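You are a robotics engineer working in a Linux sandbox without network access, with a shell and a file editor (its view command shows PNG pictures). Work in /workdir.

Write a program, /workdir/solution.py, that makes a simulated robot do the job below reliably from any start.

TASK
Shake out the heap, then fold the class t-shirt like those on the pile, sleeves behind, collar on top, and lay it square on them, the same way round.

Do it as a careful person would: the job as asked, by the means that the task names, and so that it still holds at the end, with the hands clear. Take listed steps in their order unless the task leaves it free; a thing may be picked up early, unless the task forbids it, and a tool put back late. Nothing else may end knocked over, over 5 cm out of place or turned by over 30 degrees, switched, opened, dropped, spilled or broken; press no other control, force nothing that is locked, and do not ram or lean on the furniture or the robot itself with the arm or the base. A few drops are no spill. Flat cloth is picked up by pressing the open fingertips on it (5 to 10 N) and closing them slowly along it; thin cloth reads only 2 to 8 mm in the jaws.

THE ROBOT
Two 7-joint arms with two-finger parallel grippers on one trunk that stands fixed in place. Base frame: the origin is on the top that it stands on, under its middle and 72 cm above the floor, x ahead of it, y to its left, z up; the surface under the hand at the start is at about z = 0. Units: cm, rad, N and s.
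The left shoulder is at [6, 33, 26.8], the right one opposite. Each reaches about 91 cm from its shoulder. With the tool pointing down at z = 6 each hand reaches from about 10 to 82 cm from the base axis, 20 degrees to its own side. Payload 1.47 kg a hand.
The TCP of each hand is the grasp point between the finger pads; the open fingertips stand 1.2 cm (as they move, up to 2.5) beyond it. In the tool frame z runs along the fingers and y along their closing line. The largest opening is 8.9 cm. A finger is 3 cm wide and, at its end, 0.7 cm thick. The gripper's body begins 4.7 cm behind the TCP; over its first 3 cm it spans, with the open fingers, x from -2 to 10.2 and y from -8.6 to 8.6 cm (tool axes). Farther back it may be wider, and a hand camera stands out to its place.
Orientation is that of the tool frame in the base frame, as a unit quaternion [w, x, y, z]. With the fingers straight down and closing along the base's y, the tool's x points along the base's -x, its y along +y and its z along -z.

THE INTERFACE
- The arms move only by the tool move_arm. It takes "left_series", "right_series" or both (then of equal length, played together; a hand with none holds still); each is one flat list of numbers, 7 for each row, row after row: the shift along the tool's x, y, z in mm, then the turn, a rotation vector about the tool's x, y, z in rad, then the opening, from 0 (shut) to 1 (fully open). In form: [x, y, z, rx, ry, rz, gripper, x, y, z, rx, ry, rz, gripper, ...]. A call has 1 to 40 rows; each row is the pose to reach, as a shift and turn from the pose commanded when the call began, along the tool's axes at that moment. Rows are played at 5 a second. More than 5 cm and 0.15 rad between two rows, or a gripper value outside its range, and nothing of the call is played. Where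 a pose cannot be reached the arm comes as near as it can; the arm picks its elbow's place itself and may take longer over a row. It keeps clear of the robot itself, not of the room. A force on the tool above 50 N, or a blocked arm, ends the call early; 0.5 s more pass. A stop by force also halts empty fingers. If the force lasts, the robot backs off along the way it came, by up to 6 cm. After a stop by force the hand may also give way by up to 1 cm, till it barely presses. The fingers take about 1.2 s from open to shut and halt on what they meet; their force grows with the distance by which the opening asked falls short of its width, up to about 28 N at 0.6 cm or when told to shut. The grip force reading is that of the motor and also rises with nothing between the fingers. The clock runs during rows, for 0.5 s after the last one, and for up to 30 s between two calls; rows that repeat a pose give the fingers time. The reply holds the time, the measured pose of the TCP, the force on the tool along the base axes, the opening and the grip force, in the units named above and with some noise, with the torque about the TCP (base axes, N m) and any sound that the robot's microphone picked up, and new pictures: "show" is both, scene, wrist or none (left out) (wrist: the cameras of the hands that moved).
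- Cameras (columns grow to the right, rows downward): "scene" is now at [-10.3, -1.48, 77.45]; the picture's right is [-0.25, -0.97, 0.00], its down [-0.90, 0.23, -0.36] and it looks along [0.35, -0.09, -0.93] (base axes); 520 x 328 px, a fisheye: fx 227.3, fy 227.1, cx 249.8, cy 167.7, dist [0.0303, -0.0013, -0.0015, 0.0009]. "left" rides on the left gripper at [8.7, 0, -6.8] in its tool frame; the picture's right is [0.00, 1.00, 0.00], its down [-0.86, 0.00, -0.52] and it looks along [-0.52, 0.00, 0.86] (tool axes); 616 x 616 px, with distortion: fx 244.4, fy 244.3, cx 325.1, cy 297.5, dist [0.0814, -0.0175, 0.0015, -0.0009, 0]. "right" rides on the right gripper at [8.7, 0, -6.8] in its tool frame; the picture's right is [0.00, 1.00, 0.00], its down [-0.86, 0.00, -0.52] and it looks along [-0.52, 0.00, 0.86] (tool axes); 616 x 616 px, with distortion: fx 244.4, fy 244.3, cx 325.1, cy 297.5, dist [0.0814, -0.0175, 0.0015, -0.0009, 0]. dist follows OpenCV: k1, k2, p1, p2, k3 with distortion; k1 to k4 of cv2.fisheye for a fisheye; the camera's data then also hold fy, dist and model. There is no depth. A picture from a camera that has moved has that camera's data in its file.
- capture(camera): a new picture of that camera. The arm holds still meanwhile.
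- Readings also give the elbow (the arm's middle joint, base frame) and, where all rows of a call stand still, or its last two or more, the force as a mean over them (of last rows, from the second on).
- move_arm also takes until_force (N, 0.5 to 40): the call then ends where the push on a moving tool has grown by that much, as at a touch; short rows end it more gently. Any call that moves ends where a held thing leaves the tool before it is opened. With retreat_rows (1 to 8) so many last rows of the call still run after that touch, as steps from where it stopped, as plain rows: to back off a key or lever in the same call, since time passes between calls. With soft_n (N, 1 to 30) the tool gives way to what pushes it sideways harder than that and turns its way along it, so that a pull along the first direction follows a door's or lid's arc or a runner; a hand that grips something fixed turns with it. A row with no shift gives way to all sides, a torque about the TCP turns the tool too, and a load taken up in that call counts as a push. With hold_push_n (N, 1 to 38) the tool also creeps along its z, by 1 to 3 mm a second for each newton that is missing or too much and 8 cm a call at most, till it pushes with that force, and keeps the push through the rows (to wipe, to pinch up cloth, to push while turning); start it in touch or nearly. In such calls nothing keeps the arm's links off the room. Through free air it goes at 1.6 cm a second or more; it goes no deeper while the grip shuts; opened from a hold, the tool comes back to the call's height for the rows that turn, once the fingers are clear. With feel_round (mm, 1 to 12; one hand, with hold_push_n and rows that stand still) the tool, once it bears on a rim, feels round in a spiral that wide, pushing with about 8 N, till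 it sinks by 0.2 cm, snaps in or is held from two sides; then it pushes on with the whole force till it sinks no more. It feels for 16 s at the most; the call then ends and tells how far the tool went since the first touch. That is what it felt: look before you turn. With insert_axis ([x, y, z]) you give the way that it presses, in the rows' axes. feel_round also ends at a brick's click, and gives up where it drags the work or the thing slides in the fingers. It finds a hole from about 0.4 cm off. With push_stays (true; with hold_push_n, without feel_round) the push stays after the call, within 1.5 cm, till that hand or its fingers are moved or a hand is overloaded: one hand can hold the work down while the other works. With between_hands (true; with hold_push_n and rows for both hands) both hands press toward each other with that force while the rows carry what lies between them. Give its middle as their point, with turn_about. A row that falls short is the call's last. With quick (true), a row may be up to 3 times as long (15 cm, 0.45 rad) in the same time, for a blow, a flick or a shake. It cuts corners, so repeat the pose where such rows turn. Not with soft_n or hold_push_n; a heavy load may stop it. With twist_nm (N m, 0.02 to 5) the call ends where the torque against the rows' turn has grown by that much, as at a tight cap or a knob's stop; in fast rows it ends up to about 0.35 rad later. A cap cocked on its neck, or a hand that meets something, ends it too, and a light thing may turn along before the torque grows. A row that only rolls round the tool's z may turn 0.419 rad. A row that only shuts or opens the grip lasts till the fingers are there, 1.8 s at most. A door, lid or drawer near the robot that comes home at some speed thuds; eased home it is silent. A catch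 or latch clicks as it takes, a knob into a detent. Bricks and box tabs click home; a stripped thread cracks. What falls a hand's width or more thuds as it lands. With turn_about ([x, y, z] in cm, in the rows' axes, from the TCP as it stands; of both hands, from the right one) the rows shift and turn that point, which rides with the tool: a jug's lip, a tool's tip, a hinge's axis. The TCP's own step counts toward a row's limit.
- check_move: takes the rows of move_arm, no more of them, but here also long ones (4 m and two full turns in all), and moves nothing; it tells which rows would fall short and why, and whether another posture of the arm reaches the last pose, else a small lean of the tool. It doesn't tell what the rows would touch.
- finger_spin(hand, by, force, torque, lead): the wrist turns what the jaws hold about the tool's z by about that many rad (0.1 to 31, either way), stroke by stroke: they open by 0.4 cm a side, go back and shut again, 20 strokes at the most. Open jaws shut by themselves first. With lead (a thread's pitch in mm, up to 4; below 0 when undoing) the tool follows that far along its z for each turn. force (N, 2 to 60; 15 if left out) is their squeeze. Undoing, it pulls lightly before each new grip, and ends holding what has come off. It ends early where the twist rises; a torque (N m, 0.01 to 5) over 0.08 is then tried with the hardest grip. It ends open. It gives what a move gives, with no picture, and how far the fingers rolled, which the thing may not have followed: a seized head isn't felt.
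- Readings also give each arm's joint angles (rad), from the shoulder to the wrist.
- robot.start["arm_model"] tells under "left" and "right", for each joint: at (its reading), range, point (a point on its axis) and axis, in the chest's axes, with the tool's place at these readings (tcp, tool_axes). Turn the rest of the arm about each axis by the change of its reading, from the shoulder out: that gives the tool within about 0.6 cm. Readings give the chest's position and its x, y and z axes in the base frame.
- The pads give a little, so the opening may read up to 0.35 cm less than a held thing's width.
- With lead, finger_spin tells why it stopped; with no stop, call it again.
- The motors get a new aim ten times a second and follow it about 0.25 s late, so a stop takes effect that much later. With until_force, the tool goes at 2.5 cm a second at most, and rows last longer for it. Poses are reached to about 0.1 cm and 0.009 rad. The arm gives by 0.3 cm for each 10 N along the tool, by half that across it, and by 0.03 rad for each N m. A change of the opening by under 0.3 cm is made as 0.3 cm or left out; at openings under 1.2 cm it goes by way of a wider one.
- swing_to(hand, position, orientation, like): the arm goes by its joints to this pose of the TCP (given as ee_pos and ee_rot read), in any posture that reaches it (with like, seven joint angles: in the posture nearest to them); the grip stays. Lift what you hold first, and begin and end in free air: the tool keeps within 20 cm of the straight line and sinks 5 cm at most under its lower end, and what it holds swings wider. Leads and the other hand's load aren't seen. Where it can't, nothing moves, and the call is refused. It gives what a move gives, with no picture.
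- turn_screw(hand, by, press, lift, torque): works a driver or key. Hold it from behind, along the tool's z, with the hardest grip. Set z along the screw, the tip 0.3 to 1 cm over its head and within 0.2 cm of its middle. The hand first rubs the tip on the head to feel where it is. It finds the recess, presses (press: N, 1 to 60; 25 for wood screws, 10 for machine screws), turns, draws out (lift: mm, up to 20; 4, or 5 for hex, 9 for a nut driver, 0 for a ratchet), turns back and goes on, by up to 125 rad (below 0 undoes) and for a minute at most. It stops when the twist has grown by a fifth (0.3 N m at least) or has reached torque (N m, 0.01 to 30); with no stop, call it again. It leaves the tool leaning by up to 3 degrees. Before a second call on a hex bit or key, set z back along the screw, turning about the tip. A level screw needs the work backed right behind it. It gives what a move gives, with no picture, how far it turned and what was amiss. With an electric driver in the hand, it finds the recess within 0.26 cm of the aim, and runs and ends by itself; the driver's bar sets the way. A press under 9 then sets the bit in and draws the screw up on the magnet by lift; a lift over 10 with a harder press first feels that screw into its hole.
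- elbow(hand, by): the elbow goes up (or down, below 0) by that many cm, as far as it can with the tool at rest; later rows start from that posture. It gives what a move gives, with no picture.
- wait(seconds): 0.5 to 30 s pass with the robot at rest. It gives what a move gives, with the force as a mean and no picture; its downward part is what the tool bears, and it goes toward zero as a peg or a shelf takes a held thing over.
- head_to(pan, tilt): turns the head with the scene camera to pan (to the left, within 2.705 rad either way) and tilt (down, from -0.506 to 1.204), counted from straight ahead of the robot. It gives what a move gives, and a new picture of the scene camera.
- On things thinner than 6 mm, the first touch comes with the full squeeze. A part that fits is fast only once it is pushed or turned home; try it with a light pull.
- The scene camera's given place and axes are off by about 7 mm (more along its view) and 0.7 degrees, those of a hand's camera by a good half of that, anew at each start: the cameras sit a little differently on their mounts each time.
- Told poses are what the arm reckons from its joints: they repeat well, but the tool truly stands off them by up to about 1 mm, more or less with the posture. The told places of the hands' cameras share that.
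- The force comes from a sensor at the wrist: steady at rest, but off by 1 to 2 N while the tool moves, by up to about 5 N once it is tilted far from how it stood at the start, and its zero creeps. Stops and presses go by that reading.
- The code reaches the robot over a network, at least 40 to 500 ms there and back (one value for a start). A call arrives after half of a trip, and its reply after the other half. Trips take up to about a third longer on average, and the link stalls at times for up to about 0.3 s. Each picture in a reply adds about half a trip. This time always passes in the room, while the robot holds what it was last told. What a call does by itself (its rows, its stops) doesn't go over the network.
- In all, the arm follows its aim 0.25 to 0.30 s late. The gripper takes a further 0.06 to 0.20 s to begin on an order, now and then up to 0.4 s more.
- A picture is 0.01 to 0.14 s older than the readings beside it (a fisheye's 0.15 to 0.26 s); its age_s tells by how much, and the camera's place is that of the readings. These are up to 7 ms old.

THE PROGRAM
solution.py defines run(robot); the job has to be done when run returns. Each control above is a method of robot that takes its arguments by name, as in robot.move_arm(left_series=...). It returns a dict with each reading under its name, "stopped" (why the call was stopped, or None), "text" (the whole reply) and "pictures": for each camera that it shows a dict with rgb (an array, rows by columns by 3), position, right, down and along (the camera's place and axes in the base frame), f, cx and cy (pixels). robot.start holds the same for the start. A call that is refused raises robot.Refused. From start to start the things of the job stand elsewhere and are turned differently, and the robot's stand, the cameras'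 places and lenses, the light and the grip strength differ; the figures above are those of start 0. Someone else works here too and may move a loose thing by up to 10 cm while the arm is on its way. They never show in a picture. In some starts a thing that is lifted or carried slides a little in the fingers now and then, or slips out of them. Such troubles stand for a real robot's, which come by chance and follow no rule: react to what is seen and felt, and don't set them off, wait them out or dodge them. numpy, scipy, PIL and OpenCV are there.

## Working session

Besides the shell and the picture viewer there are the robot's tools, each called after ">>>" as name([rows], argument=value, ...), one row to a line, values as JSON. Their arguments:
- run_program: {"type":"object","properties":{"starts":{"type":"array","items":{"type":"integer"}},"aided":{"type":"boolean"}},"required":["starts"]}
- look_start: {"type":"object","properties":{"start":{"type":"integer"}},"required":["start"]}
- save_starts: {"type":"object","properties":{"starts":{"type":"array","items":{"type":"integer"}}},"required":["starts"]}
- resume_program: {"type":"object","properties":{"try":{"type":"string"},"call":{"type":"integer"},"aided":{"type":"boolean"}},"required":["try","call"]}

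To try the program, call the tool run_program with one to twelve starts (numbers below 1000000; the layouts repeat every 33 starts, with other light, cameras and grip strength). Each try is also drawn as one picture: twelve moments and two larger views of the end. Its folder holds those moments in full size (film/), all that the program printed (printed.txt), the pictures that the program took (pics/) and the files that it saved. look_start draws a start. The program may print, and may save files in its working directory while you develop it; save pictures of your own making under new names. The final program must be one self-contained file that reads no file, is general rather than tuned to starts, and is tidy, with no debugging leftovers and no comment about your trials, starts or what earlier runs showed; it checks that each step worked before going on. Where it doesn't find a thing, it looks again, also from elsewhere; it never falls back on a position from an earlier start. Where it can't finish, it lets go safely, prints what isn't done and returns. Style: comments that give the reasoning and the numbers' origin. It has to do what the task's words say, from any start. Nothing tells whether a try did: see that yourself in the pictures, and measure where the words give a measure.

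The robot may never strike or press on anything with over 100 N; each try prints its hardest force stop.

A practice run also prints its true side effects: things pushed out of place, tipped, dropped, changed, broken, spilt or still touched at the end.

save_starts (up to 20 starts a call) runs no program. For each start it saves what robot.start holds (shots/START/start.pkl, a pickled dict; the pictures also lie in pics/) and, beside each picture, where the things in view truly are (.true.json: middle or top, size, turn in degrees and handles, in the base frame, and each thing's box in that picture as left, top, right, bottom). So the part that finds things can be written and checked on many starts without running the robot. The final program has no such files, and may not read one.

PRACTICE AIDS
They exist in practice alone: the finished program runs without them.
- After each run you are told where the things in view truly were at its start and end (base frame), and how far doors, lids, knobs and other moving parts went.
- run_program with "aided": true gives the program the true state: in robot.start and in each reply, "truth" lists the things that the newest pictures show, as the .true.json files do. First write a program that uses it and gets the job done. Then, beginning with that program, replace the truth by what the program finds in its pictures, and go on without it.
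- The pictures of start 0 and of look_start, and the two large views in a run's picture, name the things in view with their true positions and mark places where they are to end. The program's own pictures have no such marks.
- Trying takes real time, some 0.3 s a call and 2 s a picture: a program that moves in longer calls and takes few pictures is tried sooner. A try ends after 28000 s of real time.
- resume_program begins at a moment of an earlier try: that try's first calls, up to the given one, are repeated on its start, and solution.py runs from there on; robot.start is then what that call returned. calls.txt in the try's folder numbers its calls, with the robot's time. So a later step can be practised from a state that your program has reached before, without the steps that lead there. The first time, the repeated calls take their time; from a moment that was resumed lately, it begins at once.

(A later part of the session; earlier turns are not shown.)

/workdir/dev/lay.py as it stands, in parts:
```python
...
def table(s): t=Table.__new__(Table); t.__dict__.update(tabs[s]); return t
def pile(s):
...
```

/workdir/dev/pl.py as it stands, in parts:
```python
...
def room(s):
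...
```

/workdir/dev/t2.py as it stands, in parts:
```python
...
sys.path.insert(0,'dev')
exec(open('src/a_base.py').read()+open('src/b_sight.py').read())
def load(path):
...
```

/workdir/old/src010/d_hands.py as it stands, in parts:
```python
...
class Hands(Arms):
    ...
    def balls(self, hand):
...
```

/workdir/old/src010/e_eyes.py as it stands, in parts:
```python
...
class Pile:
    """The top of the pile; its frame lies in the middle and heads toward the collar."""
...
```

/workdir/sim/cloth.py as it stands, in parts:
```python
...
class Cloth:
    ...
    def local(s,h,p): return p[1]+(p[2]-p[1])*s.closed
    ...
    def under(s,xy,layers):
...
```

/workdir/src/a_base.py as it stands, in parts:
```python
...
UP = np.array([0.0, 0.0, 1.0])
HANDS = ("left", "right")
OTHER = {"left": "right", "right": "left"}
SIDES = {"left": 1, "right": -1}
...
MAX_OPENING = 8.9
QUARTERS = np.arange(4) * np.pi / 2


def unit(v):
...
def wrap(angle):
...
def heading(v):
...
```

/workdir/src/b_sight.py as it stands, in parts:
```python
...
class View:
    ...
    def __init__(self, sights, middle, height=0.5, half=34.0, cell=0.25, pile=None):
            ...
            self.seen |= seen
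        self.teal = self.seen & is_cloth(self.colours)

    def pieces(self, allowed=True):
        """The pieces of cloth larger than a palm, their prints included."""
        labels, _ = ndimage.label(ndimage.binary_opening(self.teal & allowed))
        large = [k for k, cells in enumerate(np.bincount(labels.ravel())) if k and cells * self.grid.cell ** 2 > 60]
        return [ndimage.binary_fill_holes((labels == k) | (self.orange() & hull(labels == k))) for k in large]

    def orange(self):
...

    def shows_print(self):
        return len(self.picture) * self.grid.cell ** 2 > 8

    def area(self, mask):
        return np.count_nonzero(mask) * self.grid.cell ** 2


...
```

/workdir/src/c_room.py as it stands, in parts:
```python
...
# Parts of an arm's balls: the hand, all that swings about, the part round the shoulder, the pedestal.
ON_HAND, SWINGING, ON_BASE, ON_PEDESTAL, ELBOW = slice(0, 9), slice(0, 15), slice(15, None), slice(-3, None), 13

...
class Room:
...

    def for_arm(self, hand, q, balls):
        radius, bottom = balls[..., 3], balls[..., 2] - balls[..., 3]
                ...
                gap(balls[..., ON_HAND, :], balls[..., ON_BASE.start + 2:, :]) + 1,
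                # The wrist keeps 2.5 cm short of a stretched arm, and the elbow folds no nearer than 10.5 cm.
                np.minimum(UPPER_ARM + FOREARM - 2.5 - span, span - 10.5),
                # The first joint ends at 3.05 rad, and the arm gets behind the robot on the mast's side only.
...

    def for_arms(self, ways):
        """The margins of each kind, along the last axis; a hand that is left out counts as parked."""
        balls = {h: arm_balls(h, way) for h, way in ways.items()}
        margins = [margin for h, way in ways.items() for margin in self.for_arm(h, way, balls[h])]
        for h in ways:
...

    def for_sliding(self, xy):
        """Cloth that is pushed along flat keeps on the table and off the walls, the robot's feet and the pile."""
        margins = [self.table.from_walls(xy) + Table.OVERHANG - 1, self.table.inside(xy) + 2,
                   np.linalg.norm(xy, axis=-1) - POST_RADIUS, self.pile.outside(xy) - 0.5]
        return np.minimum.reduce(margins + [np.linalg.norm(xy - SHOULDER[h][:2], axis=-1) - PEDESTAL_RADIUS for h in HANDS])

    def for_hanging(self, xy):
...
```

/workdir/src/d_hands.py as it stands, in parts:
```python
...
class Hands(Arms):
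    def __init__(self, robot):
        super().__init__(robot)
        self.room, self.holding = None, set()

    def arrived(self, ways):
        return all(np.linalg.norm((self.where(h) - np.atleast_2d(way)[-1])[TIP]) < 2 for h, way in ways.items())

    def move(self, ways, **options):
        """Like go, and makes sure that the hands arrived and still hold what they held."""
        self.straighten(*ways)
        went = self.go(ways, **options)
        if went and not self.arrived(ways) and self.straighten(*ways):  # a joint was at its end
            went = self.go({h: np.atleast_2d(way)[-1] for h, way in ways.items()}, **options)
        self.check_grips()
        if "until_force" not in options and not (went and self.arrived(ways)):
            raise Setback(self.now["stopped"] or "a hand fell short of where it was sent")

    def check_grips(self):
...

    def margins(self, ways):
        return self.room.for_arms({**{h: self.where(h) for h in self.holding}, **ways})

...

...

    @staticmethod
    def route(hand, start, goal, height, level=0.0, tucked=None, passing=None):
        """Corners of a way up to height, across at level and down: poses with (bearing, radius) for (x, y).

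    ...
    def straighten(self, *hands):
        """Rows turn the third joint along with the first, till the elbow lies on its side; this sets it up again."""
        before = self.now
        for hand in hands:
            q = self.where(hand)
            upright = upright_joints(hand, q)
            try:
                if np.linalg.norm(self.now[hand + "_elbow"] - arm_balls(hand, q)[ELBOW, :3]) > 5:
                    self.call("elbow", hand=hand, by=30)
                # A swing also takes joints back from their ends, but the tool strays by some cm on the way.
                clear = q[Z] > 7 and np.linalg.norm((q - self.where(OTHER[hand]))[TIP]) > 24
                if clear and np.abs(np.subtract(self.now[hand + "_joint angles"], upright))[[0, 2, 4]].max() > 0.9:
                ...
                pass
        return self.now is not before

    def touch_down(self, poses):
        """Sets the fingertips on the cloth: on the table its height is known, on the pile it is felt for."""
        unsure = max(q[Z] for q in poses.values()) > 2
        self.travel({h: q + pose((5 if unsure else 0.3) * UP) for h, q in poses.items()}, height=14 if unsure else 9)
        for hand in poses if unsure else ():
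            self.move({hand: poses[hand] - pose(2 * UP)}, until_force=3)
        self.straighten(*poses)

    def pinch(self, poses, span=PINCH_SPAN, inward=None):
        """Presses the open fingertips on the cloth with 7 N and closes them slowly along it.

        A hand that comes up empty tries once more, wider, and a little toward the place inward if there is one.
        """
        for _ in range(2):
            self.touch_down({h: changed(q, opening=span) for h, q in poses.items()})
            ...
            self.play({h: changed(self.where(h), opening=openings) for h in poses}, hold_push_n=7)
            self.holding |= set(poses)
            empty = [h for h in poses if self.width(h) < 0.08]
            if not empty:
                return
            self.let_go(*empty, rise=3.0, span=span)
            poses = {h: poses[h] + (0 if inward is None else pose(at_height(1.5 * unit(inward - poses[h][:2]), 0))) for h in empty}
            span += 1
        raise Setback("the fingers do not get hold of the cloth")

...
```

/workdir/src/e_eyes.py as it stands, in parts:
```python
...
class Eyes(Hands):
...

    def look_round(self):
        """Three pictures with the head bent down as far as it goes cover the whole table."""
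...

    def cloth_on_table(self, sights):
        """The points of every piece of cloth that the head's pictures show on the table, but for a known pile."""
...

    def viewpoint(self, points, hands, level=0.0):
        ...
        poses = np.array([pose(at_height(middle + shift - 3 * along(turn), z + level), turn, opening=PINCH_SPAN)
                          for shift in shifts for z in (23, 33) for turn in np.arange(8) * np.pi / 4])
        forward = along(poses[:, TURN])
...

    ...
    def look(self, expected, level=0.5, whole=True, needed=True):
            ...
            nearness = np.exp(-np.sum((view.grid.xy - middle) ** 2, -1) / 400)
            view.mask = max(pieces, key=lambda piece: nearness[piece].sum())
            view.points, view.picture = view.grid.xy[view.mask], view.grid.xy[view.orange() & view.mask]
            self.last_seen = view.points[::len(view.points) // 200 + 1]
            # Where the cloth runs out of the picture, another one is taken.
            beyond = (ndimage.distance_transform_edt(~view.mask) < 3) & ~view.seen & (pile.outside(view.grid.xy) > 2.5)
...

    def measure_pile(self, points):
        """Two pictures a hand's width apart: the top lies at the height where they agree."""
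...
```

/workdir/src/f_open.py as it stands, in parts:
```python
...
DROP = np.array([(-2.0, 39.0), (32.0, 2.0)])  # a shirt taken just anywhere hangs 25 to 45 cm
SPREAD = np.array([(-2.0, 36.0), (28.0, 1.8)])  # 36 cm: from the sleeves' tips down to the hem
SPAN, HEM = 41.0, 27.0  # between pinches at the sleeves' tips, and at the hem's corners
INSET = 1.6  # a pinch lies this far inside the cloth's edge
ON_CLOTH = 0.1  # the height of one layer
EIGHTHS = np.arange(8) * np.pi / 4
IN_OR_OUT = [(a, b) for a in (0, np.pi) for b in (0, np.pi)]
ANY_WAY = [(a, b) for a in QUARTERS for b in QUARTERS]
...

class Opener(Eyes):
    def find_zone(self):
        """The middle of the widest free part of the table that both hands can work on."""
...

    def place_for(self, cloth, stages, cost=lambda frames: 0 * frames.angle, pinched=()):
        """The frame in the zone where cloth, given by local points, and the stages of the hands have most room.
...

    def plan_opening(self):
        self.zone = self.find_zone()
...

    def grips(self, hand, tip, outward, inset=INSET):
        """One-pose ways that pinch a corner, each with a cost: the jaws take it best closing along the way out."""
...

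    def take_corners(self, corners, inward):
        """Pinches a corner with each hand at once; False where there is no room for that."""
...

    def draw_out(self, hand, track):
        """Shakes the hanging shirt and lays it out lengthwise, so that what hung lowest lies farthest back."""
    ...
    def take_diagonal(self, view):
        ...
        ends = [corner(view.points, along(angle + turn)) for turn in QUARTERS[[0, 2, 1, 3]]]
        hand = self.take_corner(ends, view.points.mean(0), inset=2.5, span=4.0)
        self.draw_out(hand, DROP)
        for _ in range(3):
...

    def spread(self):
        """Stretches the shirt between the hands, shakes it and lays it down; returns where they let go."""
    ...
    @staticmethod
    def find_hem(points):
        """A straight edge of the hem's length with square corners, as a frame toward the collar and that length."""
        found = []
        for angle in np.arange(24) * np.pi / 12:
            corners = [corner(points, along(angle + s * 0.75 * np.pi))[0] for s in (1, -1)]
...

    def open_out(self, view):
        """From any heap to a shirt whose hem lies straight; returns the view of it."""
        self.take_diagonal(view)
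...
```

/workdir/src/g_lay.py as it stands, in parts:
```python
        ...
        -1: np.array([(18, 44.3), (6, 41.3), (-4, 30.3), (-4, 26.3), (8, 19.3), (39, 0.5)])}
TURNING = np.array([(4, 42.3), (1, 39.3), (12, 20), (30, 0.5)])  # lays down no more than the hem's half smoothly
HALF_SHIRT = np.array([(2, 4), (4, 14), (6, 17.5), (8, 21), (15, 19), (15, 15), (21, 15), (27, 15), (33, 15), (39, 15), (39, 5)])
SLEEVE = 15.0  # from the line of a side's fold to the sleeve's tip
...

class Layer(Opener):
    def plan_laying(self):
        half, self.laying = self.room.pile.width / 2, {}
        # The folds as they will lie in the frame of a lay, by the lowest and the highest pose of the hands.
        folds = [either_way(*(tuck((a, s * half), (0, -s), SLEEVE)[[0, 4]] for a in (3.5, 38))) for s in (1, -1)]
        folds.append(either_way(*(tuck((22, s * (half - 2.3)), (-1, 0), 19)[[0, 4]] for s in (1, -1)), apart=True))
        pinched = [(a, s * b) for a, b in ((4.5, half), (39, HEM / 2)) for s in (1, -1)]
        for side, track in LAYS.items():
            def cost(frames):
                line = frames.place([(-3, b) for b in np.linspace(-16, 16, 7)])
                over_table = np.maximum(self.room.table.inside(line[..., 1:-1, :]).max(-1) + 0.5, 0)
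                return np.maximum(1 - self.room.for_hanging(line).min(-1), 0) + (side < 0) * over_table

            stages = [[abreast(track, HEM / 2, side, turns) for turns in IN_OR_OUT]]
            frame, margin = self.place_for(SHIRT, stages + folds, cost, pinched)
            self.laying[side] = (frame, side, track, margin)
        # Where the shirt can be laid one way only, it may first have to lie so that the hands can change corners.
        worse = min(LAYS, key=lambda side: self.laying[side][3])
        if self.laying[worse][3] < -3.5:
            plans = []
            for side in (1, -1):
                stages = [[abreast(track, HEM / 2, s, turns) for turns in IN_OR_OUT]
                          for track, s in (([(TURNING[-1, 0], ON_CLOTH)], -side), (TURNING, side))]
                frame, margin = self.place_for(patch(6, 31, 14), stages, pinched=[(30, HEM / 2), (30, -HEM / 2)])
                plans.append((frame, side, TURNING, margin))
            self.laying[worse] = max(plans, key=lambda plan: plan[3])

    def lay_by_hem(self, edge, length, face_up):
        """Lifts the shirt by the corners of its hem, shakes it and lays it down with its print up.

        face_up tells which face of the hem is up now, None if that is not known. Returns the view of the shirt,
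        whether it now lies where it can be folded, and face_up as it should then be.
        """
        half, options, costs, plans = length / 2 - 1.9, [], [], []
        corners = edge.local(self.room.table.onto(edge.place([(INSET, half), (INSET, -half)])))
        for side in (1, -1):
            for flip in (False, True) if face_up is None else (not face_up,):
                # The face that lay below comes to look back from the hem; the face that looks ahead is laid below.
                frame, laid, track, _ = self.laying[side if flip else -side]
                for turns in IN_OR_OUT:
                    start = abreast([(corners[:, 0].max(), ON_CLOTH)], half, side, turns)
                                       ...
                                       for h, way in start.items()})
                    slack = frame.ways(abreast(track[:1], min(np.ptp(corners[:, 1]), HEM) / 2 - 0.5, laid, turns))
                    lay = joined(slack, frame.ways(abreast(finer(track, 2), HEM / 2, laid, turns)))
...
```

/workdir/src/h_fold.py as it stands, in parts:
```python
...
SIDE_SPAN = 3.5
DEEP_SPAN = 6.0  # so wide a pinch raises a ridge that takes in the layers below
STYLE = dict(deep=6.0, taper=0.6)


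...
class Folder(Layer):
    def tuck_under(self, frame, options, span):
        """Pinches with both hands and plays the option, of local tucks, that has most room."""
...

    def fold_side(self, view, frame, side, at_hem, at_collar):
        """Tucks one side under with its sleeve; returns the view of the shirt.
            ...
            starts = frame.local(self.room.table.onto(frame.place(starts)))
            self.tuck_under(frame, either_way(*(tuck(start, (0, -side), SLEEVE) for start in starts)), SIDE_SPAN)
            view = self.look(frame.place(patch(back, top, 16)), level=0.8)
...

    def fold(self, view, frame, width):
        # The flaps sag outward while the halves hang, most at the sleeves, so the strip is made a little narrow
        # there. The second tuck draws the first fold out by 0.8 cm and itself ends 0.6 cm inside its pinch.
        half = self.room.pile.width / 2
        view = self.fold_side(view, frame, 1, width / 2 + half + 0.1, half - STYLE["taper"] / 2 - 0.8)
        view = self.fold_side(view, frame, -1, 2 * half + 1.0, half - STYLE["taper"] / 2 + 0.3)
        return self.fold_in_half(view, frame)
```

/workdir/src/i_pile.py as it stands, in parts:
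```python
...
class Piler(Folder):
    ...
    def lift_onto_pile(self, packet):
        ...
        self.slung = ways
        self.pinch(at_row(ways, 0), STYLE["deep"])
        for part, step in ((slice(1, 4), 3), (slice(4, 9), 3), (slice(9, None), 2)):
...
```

View /workdir/v/a.jpg

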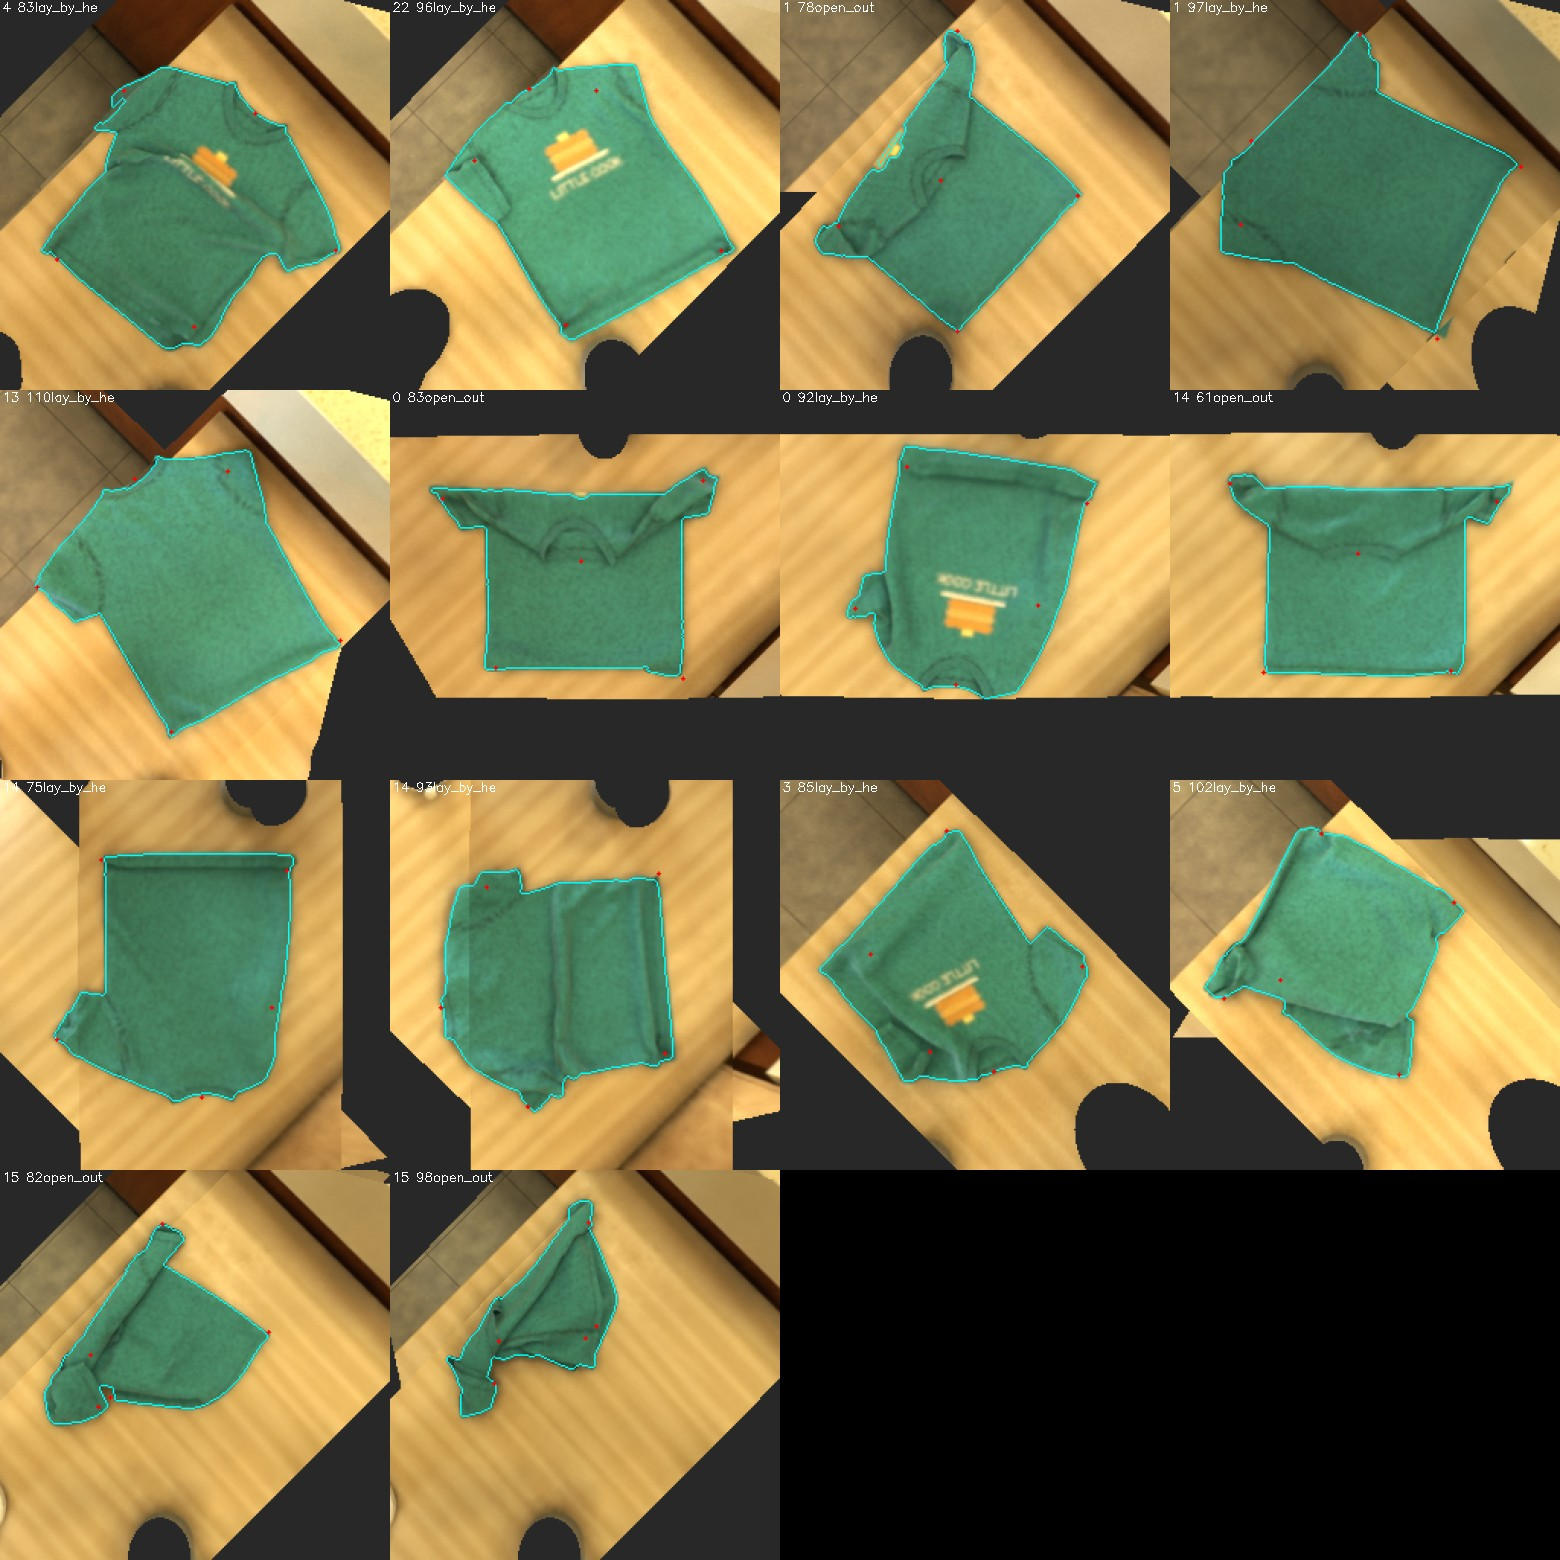

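```bash
cd /workdir; python3 - <<'P'
import re
def sub(f,a,b,n=1):
    s=open(f).read(); assert s.count(a)>=1,(f,a); assert n!=1 or s.count(a)==1,(f,a,s.count(a)); open(f,'w').write(s.replace(a,b))
# ---- room
f='src/c_room.py'
sub(f,'''    def for_arm(self, hand, q, balls):''','''    def for_arm(self, hand, q, balls, folded):''')
sub(f,'''                # The wrist keeps 2.5 cm short of a stretched arm, and the elbow folds no nearer than 10.5 cm.
                np.minimum(UPPER_ARM + FOREARM - 2.5 - span, span - 10.5),''','''                np.minimum(UPPER_ARM + FOREARM - 2.5 - span, span - folded),  # 2.5 cm short of a stretched arm''')
sub(f,'''    def for_arms(self, ways):
        """The margins of each kind, along the last axis; a hand that is left out counts as parked."""''','''    def for_arms(self, ways, folded=12.5):
        """The margins of each kind, along the last axis; a hand that is left out counts as parked.

        folded: how near the wrist gets to the shoulder before the arm, with its elbow up, meets itself.
        """''')
sub(f,"self.for_arm(h, way, balls[h])]","self.for_arm(h, way, balls[h], folded)]")
sub(f,'''        margins = [self.table.from_walls(xy) + Table.OVERHANG - 1, self.table.inside(xy) + 2,
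                   np.linalg.norm(xy, axis=-1) - POST_RADIUS, self.pile.outside(xy) - 0.5]
        return np.minimum.reduce(margins + [np.linalg.norm(xy - SHOULDER[h][:2], axis=-1) - PEDESTAL_RADIUS for h in HANDS])
''','''        gaps = np.minimum.reduce([self.table.from_walls(xy) + Table.OVERHANG - 1, self.pile.outside(xy) - 0.5,
                                  np.linalg.norm(xy, axis=-1) - POST_RADIUS]
                                 + [np.linalg.norm(xy - SHOULDER[h][:2], axis=-1) - PEDESTAL_RADIUS for h in HANDS])
        # Brushing past does no harm, but what it is pushed against crumples it.
        return 1.5 + np.minimum(np.minimum(gaps, 4 * gaps), self.table.inside(xy) + 2)
''')
# ---- hands
f='src/d_hands.py'
sub(f,'''        self.straighten(*ways)
        went = self.go(ways, **options)
        if went and not self.arrived(ways) and self.straighten(*ways):  # a joint was at its end
            went = self.go({h: np.atleast_2d(way)[-1] for h, way in ways.items()}, **options)
        self.check_grips()
        if "until_force" not in options and not (went and self.arrived(ways)):
            raise Setback(self.now["stopped"] or "a hand fell short of where it was sent")
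''','''        ways = {h: np.atleast_2d(way) for h, way in ways.items()}
        for _ in range(2):
            self.straighten(*ways)
            self.go(ways, **options)
            self.check_grips()
            stop = self.now["stopped"]
            if "until_force" in options or (not stop and self.arrived(ways)):
                return
            if stop and "left the tool" not in stop:
                raise Setback(stop)
            # A joint was at its end, or cloth has dropped off an open finger: on from the nearest row.
            nearest = np.argmin(sum(np.linalg.norm((way - self.where(h))[:, TIP], axis=1) for h, way in ways.items()))
            ways = at_row(ways, slice(nearest, None))
        raise Setback("a hand falls short of where it is sent")
''')
sub(f,'''(self.where(h) - np.atleast_2d(way)[-1])[TIP]) < 2 for h, way in ways.items())''','''(self.where(h) - way[-1])[TIP]) < within for h, way in ways.items())''')
sub(f,"def arrived(self, ways):","def arrived(self, ways, within=2.0):")
sub(f,'''    def margins(self, ways):
        return self.room.for_arms({**{h: self.where(h) for h in self.holding}, **ways})''','''    def margins(self, ways):
        return self.room.for_arms({**{h: self.where(h) for h in self.holding}, **ways})''')
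sub(f,'''        before = self.now
        for hand in hands:
            q = self.where(hand)
            upright = upright_joints(hand, q)
            try:
                if np.linalg.norm(self.now[hand + "_elbow"] - arm_balls(hand, q)[ELBOW, :3]) > 5:
''','''        for hand in hands:
            q = self.where(hand)
            upright, aside = upright_joints(hand, q), left_of(along(bearing(hand, flange(q))))
            if np.abs(np.subtract(self.now[hand + "_joint angles"], self.straightened[hand])).max() < 0.2:
                continue
            try:
                if abs((self.now[hand + "_elbow"] - SHOULDER[hand])[:2] @ aside) > 7:
''')
sub(f,'''                pass
        return self.now is not before
''','''                pass  # the arm is as upright as it gets there
            self.straightened[hand] = self.now[hand + "_joint angles"]
''')
sub(f,'''        self.room, self.holding = None, set()
''','''        self.room, self.holding, self.straightened = None, set(), dict.fromkeys(HANDS, np.inf)
''')
sub(f,'''            self.move({hand: poses[hand] - pose(2 * UP)}, until_force=3)''','''            self.move({hand: poses[hand] - pose(2.5 * UP)}, step=0.4, until_force=3)''')
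sub(f,'''pose((5 if unsure else 0.3) * UP)''','''pose((4 if unsure else 0.3) * UP)''')
sub(f,'''    def pinch(self, poses, span=PINCH_SPAN, inward=None):
        """Presses the open fingertips on the cloth with 7 N and closes them slowly along it.

        A hand that comes up empty tries once more, wider, and a little toward the place inward if there is one.
        """
        for _ in range(2):''','''    def pinch(self, poses, span=PINCH_SPAN, inward=None, lifted=None):
        """Presses the open fingertips on the cloth with 7 N, closes them slowly along it and lifts it a little.

        A hand that comes up empty tries again, wider, and a little toward the place inward if there is one.
        """
        for _ in range(3):''')
sub(f,'''            self.holding |= set(poses)
            empty =''','''            self.holding |= set(poses)
            self.go({h: lifted[h] if lifted else self.where(h) + pose(3 * UP) for h in poses})
            empty =''')
sub(f,'''            self.let_go(*empty, rise=3.0, span=span)
''','''            self.holding -= set(empty)
''')
sub(f,"            span += 1\n","            span += 0.7\n")
sub('src/c_room.py',"ON_HAND, SWINGING, ON_BASE, ON_PEDESTAL, ELBOW = slice(0, 9), slice(0, 15), slice(15, None), slice(-3, None), 13","ON_HAND, SWINGING, ON_BASE, ON_PEDESTAL = slice(0, 9), slice(0, 15), slice(15, None), slice(-3, None)")
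P
grep -n "def touch_down" -A12 src/d_hands.py; grep -n "def travel" -A8 src/d_hands.py
```

```text
231:    def touch_down(self, poses):
232-        """Sets the fingertips on the cloth: on the table its height is known, on the pile it is felt for."""
233-        unsure = max(q[Z] for q in poses.values()) > 2
234-        self.travel({h: q + pose((4 if unsure else 0.3) * UP) for h, q in poses.items()}, height=14 if unsure else 9)
235-        for hand in poses if unsure else ():
236-            self.move({hand: poses[hand] - pose(2.5 * UP)}, step=0.4, until_force=3)
237-        self.straighten(*poses)
238-
239-    def pinch(self, poses, span=PINCH_SPAN, inward=None, lifted=None):
240-        """Presses the open fingertips on the cloth with 7 N, closes them slowly along it and lifts it a little.
241-
242-        A hand that comes up empty tries again, wider, and a little toward the place inward if there is one.
243-        """
169:    def travel(self, goals, height=9.0):
170-        """Takes hands to poses by a way that has room; an empty hand with nothing to do is parked."""
171-        goals = dict(goals)
172-        for idle in set(HANDS) - set(goals) - self.holding:
173-            if np.linalg.norm((self.parked(idle) - self.where(idle))[TIP]) > 1:
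174-                goals[idle] = self.parked(idle)
175-        if all(np.linalg.norm((q - self.where(h))[[0, 1, TURN]] * [1, 1, 10]) < 2 for h, q in goals.items()):
176-            height = 0.0
177-        orders = [[goals]] if goals else [[]]
```

```bash
cd /workdir; python3 - <<'P'
def sub(f,a,b,n=1):
    s=open(f).read(); assert s.count(a)>=1,(f,a); assert n!=1 or s.count(a)==1,(f,a,s.count(a)); open(f,'w').write(s.replace(a,b))
def between(f,a,b,new):
    s=open(f).read(); i=s.index(a); j=s.index(b,i) if b else len(s); open(f,'w').write(s[:i]+new+s[j:])
sub('src/d_hands.py','''            self.holding -= set(empty)
''','''            self.let_go(*empty, rise=1.0, span=span)
''')
# ---- eyes
f='src/e_eyes.py'
sub(f,'''    def __init__(self, robot):
        super().__init__(robot)
        self.last_seen = None

''','')
sub(f,'''            self.last_seen = view.points[::len(view.points) // 200 + 1]
''','')
between(f,"    def measure_pile(self, points):",None,'''    def overhead(self, middle):
        """A hand, and its pose for a picture of a pile that stands there."""
        hand, q, _ = self.viewpoint(middle + 14 * along(np.arange(12) * np.pi / 6), HANDS, level=3.0)
        if not hand:
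            raise Setback("no hand can be brought over the pile")
        return hand, q

    def height_by_sight(self, first, hand, middle):
        """A second picture, a hand's width from the first: the top lies at the height where they agree."""
        q, spots = self.where(hand), Grid(middle, 7.0, 0.2).xy
        steps = [{hand: q + pose([at_height(9 * along(angle), 0)])} for angle in q[TURN] + QUARTERS[1::2]]
        second = self.photograph(hand, self.choose(steps, tries=0)[1][hand][0])

        def agreement(z):
            a, b = (log_colours(pic, at_height(spots, z))[0].reshape(-1, 3) for pic in (first, second))
            return np.corrcoef((a - a.mean(0)).ravel(), (b - b.mean(0)).ravel())[0, 1]

        return max(np.arange(1, 16, 0.2), key=agreement)

    def height_by_touch(self, pile):
        """Sight is up to 2 cm out, which is too much for laying cloth on the pile."""
        spot = pile.frame.place([[0, 0, pile.height + 0.5]])
        _, ways, room = self.choose([{h: facing(h, pose(spot, turn))} for h in HANDS for turn in EIGHTHS], give=AT_PINCH)
        if room < -1:
            return pile.height + 1
        self.touch_down(at_row(ways, 0))
        return self.where(*ways)[Z] if self.now["stopped"] else pile.height

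    @staticmethod
    def top_view(pic, middle, height):
        """The piece of cloth nearest to a place, seen as lying at a height; None if the picture shows none."""
        view = View([(pic, ())], middle, height)
        pieces = view.pieces()
        if not pieces:
            return None
        return view.of(min(pieces, key=lambda piece: np.linalg.norm(view.grid.xy[piece].mean(0) - middle)))

    def measure_pile(self, middle, height=None):
        """The pile near a place; None if what lies there is no square thing with a print."""
        for _ in range(3):
            hand, q = self.overhead(middle)
            pic = self.photograph(hand, q)
            level = height or self.height_by_sight(pic, hand, middle)
            view = self.top_view(pic, middle, level)
            if not view:
                return None
            centre, angle, length, width = box(view.points)
            if np.linalg.norm(centre - middle) < 5 and view.seen[ndimage.binary_dilation(view.mask, iterations=2)].all():
                if view.area(hull(view.mask)) < 0.88 * length * width or not view.shows_print():
                    return None
                # The print is on the chest, so it lies toward the fold and away from the collar.
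                if (view.picture.mean(0) - centre) @ along(angle) > 0:
                    angle += np.pi
                pile = Pile(Frame(centre, wrap(angle)), length, width, level)
                if not height:
                    # Everything in the picture scales with its distance from the camera.
                    self.room.pile, eye = pile, pic["position"]
                    height = self.height_by_touch(pile)
                    scale = (eye[2] - height) / (eye[2] - level)
                    pile = Pile(Frame(eye[:2] + scale * (centre - eye[:2]), wrap(angle)), scale * length, scale * width, height)
                return pile
            middle = view.points.mean(0)
        return None

    def survey(self):
        """Draws the arms in, then finds the table and the pile; returns the head's pictures."""
        self.go({h: way[1:] for h, way in self.rows_through(
            {h: self.route(h, self.where(h), self.parked(h), 43) for h in HANDS}).items()}, step=8, quick=True)
        self.straighten(*HANDS)
        for turn in (0.0, 0.4, -0.4):
            sights = self.look_round(turn)
            self.room = Room(Table(sights))
            # The pile is the squarest piece of cloth.
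            for points in sorted(self.cloth_on_table(sights), key=lambda points: -len(points) / np.prod(box(points)[2:])):
                self.room.pile = self.measure_pile(points.mean(0))
                if self.room.pile:
                    return sights
            self.travel({})
        raise Setback("no pile of folded shirts is to be seen")
''')
between(f,"    def look_round(self):","    def cloth_on_table",'''    def look_round(self, turn=0.0):
        """Three pictures with the head bent down as far as it goes cover the whole table."""
        pans = (2.2, 0.0, -2.2) if self.now["head pan, tilt"][0] > 0 else (-2.2, 0.0, 2.2)
        pictures = {pan: self.call("head_to", pan=pan + turn, tilt=1.2)["pictures"]["scene"] for pan in pans}
        return [(pictures[pan], self.in_the_way(*HANDS)) for pan in (0.0, -2.2, 2.2)]

''')
sub(f,'''            view.mask = max(pieces, key=lambda piece: nearness[piece].sum())
            view.points, view.picture = view.grid.xy[view.mask], view.grid.xy[view.orange() & view.mask]
''','''            view.of(max(pieces, key=lambda piece: nearness[piece].sum()))
''')
f='src/b_sight.py'
sub(f,'''        self.teal = self.seen & is_cloth(self.colours)
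''','''        self.teal = self.seen & is_cloth(self.colours)
        self.mask = self.points = self.picture = None

    def of(self, piece):
        """Makes it the view of one piece: its cells, its points and those of its print."""
        self.mask, self.points, self.picture = piece, self.grid.xy[piece], self.grid.xy[self.orange() & piece]
        return self
''')
sub(f,'''    def area(self, mask):''','''    def roughness(self):
        """How much lighter or darker, in per cent, the most rumpled tenth of the piece is than what lies around."""
        inner = ndimage.binary_erosion(self.mask & self.teal, iterations=5)
        near, wide = (ndimage.gaussian_filter(self.colours[..., 2] * inner, reach)[inner]
                      / ndimage.gaussian_filter(inner * 1.0, reach)[inner] for reach in (2, 10))
        return 100 * np.percentile(np.abs(near - wide), 90) if inner.any() else 100.0

    def area(self, mask):''')
sub('src/a_base.py',"QUARTERS = np.arange(4) * np.pi / 2\n","QUARTERS, EIGHTHS = np.arange(4) * np.pi / 2, np.arange(8) * np.pi / 4\n")
sub('src/e_eyes.py',"for turn in np.arange(8) * np.pi / 4])","for turn in EIGHTHS])")
# ---- opening
f='src/f_open.py'
sub(f,"EIGHTHS = np.arange(8) * np.pi / 4\n","")
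sub(f,'''SPREAD = np.array([(-2.0, 36.0), (28.0, 1.8)])  # 36 cm: from the sleeves' tips down to the hem
''','''# From the sleeves' tips it hangs 31 cm. Its hem is first dragged by 3 cm, so that it does not roll under.
SPREAD = np.array([(-10.0, 40.0), (-3.0, 31.0), (8.0, 23.0), (29.0, 1.8)])
''')
between(f,"    def plan_opening(self):","    def grips(",'''    def plan_opening(self, hem_sides):
        """Places for spreading, by the side that the left hand is on; it has to get at the hem on one of hem_sides."""
        plans = {}
        for side in (1, -1):
            at_hem = side if side in hem_sides else -side
            stages = [[abreast(SPREAD, SPAN / 2, side, turns) for turns in IN_OR_OUT],
                      [abreast([(INSET, ON_CLOTH)], HEM / 2, at_hem, turns) for turns in IN_OR_OUT]]
            frame, margin = self.place_for(np.r_[patch(-3, 15, 15), patch(15, 31, 22)], stages, trailing(-10),
                                           [(a, s * b) for a, b in ((1, HEM / 2), (28, SPAN / 2)) for s in (1, -1)])
            plans[side] = (margin - (at_hem != side), frame)
        self.spreading = usable(plans)
        side, frame = next(iter(self.spreading.items()))
        for hand, s in SIDES.items():
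            # Best drawn toward the side where the hand will be when the shirt is spread.
            toward = frame.angle + s * side * np.pi / 2
            stages = [[{hand: beside(finer(DRAW, 2), turn=turn)} for turn in QUARTERS],
                      [{hand: beside(DRAW[1:], turn=turn), OTHER[hand]: beside([(-6, ON_CLOTH), (1, ON_CLOTH)], turn=other)}
                       for turn in QUARTERS[::2] for other in QUARTERS[1::2]]]
            self.drawing[hand] = self.place_for(patch(-9, 32, 8), stages, lambda frames: np.abs(wrap(frames.angle - toward)))[0]

'''.replace("trailing(-10)","self.hanging_at(-8)"))
sub(f,'''class Opener(Eyes):
''','''def usable(plans):
    """Of {side: (margin, frame)}, the frames with the best first; leaning hands win back up to 3.5 cm of margin."""
    sides = sorted(plans, key=lambda side: -plans[side][0])
    return {side: plans[side][1] for side in sides if side == sides[0] or plans[side][0] > -3.5}


class Opener(Eyes):
    def __init__(self, robot):
        super().__init__(robot)
        self.zone, self.drawing, self.spreading = None, {}, {}
        self.fresh_starts = 0

''')
sub(f,'''    def place_for(self, cloth, stages, cost=lambda frames: 0 * frames.angle, pinched=()):''','''    def hanging_at(self, ahead):
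        """A cost for frames: the lack of room for a shirt that hangs across them there."""
        line = [(ahead, aside) for aside in np.linspace(-16, 16, 7)]
        return lambda frames: np.maximum(1 - self.room.for_hanging(frames.place(line)).min(-1), 0)

    def place_for(self, cloth, stages, cost, pinched=()):''')
between(f,"    def take_corners(self","    def draw_out",'')
sub(f,'''        hand = self.take_corner(ends, view.points.mean(0), inset=2.5, span=4.0)
''','''        first, self.fresh_starts = self.fresh_starts % 4, self.fresh_starts + 1  # another end each time
        hand = self.take_corner(ends[first:] + ends[:first], view.points.mean(0), inset=2.5, span=4.0)
''')
between(f,"    def spread(self):","    @staticmethod\n    def find_hem",'''    def spreading_ways(self, now, side):
        """From the hands' poses now to the shirt stretched and laid down; and the room on those ways."""
        frame, line = self.spreading[side], (now["left"] - now["right"])[:2]
        options = []
        for turns in ANY_WAY:
            wide = frame.ways(abreast(finer(SPREAD, 2), SPAN / 2, side, turns))
            slack = {h: changed(wide[h][0], tip=frame.place(way[0, TIP]))
                     for h, way in abreast(SPREAD[:1], min(np.linalg.norm(line), SPAN - 7) / 2, side, turns).items()}
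            options.append(joined(swing(now, slack), wide))
        # A hand that turns otherwise than the line between the hands twists its corner.
        swung = wrap(frame.angle + side * np.pi / 2 - heading(line))
        return self.choose(options, [0.3 * sum(abs(ways[h][-1, TURN] - now[h][TURN] - swung) for h in HANDS) for ways in options])[1:]

    def spread(self, sides):
        """Stretches the shirt between the hands, shakes it and lays it down, on the first of sides that has room.

        Returns the view of it, the frame that it was laid in, and where the hands let go.
        """
        for side in sides:
            ways, room = self.spreading_ways({h: self.where(h) for h in HANDS}, side)
            if room > -2:
                frame = self.spreading[side]
                self.lay_down(ways, frame)
                return self.look(frame.place(patch(-4, 31, 21))), frame, [way[-1, :2] for way in ways.values()]
        raise Setback("there is no room to lift the shirt with both hands")

    def lay_down(self, ways, frame):
        """Plays ways that begin with a swing and go on along a track, stretching and shaking the shirt between."""
        self.move(at_row(ways, slice(5)))
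        ways = self.stretch(at_row(ways, slice(5, None)))
        self.shake(along(frame.angle))
        self.move(at_row(ways, slice(1, None)))
        self.let_go(*HANDS)

    def take_sleeves(self, view, tips):
        """Pinches the sleeves' tips; returns the side on which to spread the shirt print up, None without room."""
        middle, plans = view.points.mean(0), []
        for pair in (tips, tips[::-1]):
            options, costs = zip(*[({"left": left, "right": right}, left_cost + right_cost)
                                   for left, left_cost in self.grips("left", *pair[0])
                                   for right, right_cost in self.grips("right", *pair[1])])
            _, ways, room = self.choose(options, costs, AT_PINCH)
            grips = at_row(ways, 0)
            # The shirt comes to lie as it lies now if the left hand stays on the same side of it.
            taken = np.sign(left_of((pair[0][0] + pair[1][0]) / 2 - middle) @ (pair[0][0] - pair[1][0]))
            for side in self.spreading if room > -1 else ():
                way_room = self.spreading_ways(grips, side)[1]
                if way_room > -1.8:
                    print_up = (side == taken) == view.shows_print(4)
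                    plans.append((min(room, way_room, 1) - 1.5 * crossed(ways) + 5 * print_up, side, grips))
        if not plans:
            return None
        _, side, grips = max(plans, key=lambda plan: plan[0])
        self.pinch(grips, inward=middle)
        return side

    @staticmethod
    def tips_after_diagonal(view, frame, held):
        """The sleeves' tips of a shirt that was spread by a sleeve and the far corner of its hem.

        It trails its other sleeve, which lies nearer to the hem's corner: so they are that tip and the far end.
        """
        tip = corner(view.points, -along(frame.angle))
        far_end = max(held, key=lambda place: np.linalg.norm(place - tip[0]))
        near = view.points[np.linalg.norm(view.points - far_end, axis=1) < 6]
        return [farthest(near, view.points.mean(0)), tip] if len(near) else None

''')
between(f,"\n    def open_out(self, view):",None,'')
sub('src/b_sight.py','''    def shows_print(self):
        return len(self.picture) * self.grid.cell ** 2 > 8
''','''    def shows_print(self, least=8):
        """The print's orange covers about 20 square cm."""
        return len(self.picture) * self.grid.cell ** 2 > least
''')
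# ---- laying
f='src/g_lay.py'
sub(f,'''TURNING = np.array([(4, 42.3), (1, 39.3), (12, 20), (30, 0.5)])  # lays down no more than the hem's half smoothly
''','')
between(f,"class Layer(Opener):",None,'''class Layer(Opener):
    def __init__(self, robot):
        super().__init__(robot)
        self.laying = {}

    def plan_laying(self):
        """Places for the shirt to lie flat and be folded, by the side that the left hand is on as it is laid."""
        half, plans = self.room.pile.width / 2, {}
        # The folds as they will lie in the frame of a lay, by the lowest and the highest pose of the hands.
        folds = [either_way(*(tuck((a, s * half), (0, -s), SLEEVE)[[0, 4]] for a in (3.5, 38))) for s in (1, -1)]
        folds.append(either_way(*(tuck((22, s * (half - 2.3)), (-1, 0), 19)[[0, 4]] for s in (1, -1)), apart=True))
        pinched = [(a, s * b) for a, b in ((4.5, half), (39, HEM / 2)) for s in (1, -1)]
        for side, track in LAYS.items():
            def cost(frames):
                over_table = self.room.table.inside(frames.place([(-3, b) for b in np.linspace(-11, 11, 5)])).max(-1) + 0.5
                return self.hanging_at(-3)(frames) + (side < 0) * np.maximum(over_table, 0)

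            stages = [[abreast(track, HEM / 2, side, turns) for turns in IN_OR_OUT]]
            plans[side] = self.place_for(SHIRT, stages + folds, cost, pinched)[::-1]
        self.laying = usable(plans)

    def lay_by_hem(self, edge, length):
        """Lifts the shirt by the corners of its hem, shakes it and lays it down; returns the frame, None without room.

        The same face stays up: turned over, the hem would lie doubled where the fingers held it.
        """
        half, options, frames = length / 2 - 1.9, [], []
        corners = edge.local(self.room.table.onto(edge.place([(INSET, half), (INSET, -half)])))
        for side, frame in self.laying.items():
            track = resampled(LAYS[side], np.linspace(0, len(LAYS[side]) - 1, 21))
            for turns in IN_OR_OUT:
                start = abreast([(corners[:, 0].max(), ON_CLOTH)], half, -side, turns)
                start = edge.ways({h: changed(way, tip=[way[0, 0], np.clip(way[0, 1], *corners[::-1, 1]), ON_CLOTH])
                                   for h, way in start.items()})
                slack = frame.ways(abreast(track[:1], min(np.ptp(corners[:, 1]), HEM) / 2 - 0.5, side, turns))
                lay = joined(slack, frame.ways(abreast(finer(LAYS[side], 2), HEM / 2, side, turns)))
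                for h in HANDS:
                    lay[h] = changed(lay[h], turn=start[h][0, TURN] + wrap(lay[h][0, TURN] - start[h][0, TURN]))
                ways = joined(start, swing(at_row(start, 0), at_row(lay, 0)), at_row(lay, slice(1, None)))
                options.append({h: facing(h, way) for h, way in ways.items()})
                frames.append(frame)
        longest = max(len(option["left"]) for option in options)
        options = [{h: resampled(way, np.arange(longest)) for h, way in option.items()} for option in options]
        k, ways, room = self.choose(options, give=from_pinch(longest))
        if room < -2.5:
            return None
        self.pinch(at_row(ways, 0), inward=edge.place([15, 0]))
        self.lay_down(at_row(ways, slice(1, None)), frames[k])
        return frames[k]

    def lies_flat(self, view, laid):
        """The shirt's frame on its hem and its width, if it lies as it was laid, smooth and with the print up."""
        hem = self.find_hem(view)
        if not hem or abs(wrap(hem[0].angle - laid.angle - np.pi)) > 0.4 or not view.shows_print():
            return None
        frame, length, width = squared(view.points, hem[0], 0.08, 0.5)
        right, left = edges(frame.local(view.points), np.linspace(0.05, 0.85, 17) * length)
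        outer = np.array([left, -right]) - width / 2
        # A T-shirt is about 1.35 times as long as its body is wide. A doubled sleeve does no harm:
        # it falls open when it hangs.
        whole = 1.22 < length / width < 1.48 and np.abs(outer[:, :10]).max() < 2.5 and outer[:, 10:].min() > -4
        if whole and abs(width - HEM - 3.5) < 2.5 and abs(frame.local(view.picture)[:, 1].mean()) < 2.5:
            return frame, width
        return None

    def lay_flat(self, view):
        """From any heap to the shirt lying flat with its print up; returns the view, and what lies_flat gives.

        Spread by its sleeves, the shirt has a straight hem; laid by that, it lies flat.
        """
        tips, covered = None, 0.0
        for _ in range(8):
            hem = self.find_hem(view)
            laid = hem and self.lay_by_hem(*hem)
            if laid:
                view = self.look(laid.place(SHIRT))
                flat = self.lies_flat(view, laid)
                if flat:
                    return view, *flat
                # The sleeves' tips lie farthest out at 65 degrees from the way to the collar.
                tips = [corner(view.points, -along(laid.angle + turn)) for turn in (1.13, -1.13)]
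            side = tips and self.take_sleeves(view, tips)
            if not side:
                self.take_diagonal(view)
                covered = 0.0
            view, frame, held = self.spread([side] if side else self.spreading)
            # As long as each spreading opens it further, there is no need to begin anew.
            tips = self.tips_after_diagonal(view, frame, held) if view.area(view.mask) > 1.08 * covered else None
            covered = view.area(view.mask)
        raise Setback("the shirt does not come to lie flat")
'''.replace("            track = resampled(LAYS[side], np.linspace(0, len(LAYS[side]) - 1, 21))\n","").replace("abreast(track[:1], min","abreast(LAYS[side][:1], min"))
f='src/f_open.py'
sub(f,'''    def find_hem(points):
        """A straight edge of the hem's length with square corners, as a frame toward the collar and that length."""
        found = []
''','''    def find_hem(view):
        """A straight edge of the hem's length with square corners, as a frame toward the collar and that length."""
        points, found = view.points, []
        if view.area(view.mask) < HEM ** 2:
            return None
''')
# ---- folding
f='src/h_fold.py'
sub(f,"STYLE = dict(deep=6.0, taper=0.6)\n","STYLE = dict(taut=1.2)\n")
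between(f,"    def tuck_under(","    def fold_side(",'''    def tuck_under(self, frame, options, span, taut=0.0):
        """Pinches with both hands and plays the option, of local tucks, that has most room.

        Each hand draws the ridge out by up to taut cm: a slack one sags, and the fold comes out hollow.
        """
        _, ways, room = self.choose([frame.ways(option) for option in options], give=from_pinch(11), enough=1.5, tries=8)
        if room < -2:
            raise Setback("the hands have no room to fold the shirt")
        self.pinch(at_row(ways, 0), span, lifted=at_row(ways, 1))
        outward = pose(taut * unit((ways["left"] - ways["right"])[0, TIP]))
        ways = {h: ways[h][1:] + s * outward for h, s in SIDES.items()}
        if taut:
            ways = self.stretch(ways)
        self.move(at_row(ways, slice(1, 4)), step=3)
        self.move(at_row(ways, slice(4, None)), step=2)
        self.let_go(*HANDS, span=span)

''')
sub(f,"for start in starts)), SIDE_SPAN)","for start in starts)), SIDE_SPAN, STYLE[\"taut\"])")
sub(f,'STYLE["deep"]','DEEP_SPAN')
between(f,"    def fold(self",None,'''    def fold(self, view, frame, width):
        # The flaps sag outward by some 2 cm while the halves hang, most at the sleeves, so the strip is made
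        # narrower than the pile. The second tuck draws the first fold out by 0.8 cm and ends 0.6 cm inside its pinch.
        half = self.room.pile.width / 2 - 0.5
        view = self.fold_side(view, frame, 1, width / 2 + half, half - 0.9)
        view = self.fold_side(view, frame, -1, 2 * half + 1.0, half + 0.2)
        return self.fold_in_half(view, frame)
''')
P
cat src/i_pile.py | head -5 >/dev/null; grep -h "^pile" runs/02[2]*/log.txt
```

```text
pile 29.6,-9.4 -127.4 21.4,17.7,6.0 6.0 0.6
pile -26.6,-18.0 -47.5 21.6,17.6,4.8 5.0 0.6
pile -23.8,-3.3 -65.0 21.5,17.7,4.8 5.0 0.6
pile -21.6,-9.4 -33.3 21.7,18.1,5.8 5.0 0.6
pile 30.5,-9.0 -135.0 21.4,17.5,5.0 7.0 0.6
pile -15.7,-9.5 -51.1 22.2,18.6,4.0 6.0 0.6
pile 30.2,-11.2 -126.9 21.4,17.6,5.6 7.0 0.6
pile -18.0,-9.1 -33.7 21.6,17.7,5.0 6.0 0.6
pile -21.1,-6.2 -64.5 21.9,18.0,5.4 5.0 0.6
pile -20.1,-16.3 -69.4 22.0,18.1,4.6 6.0 0.6
pile -18.0,-13.6 -25.2 21.3,17.7,6.6 5.0 0.6
pile -20.4,-14.1 -72.3 21.8,17.8,5.0 7.0 0.6
```

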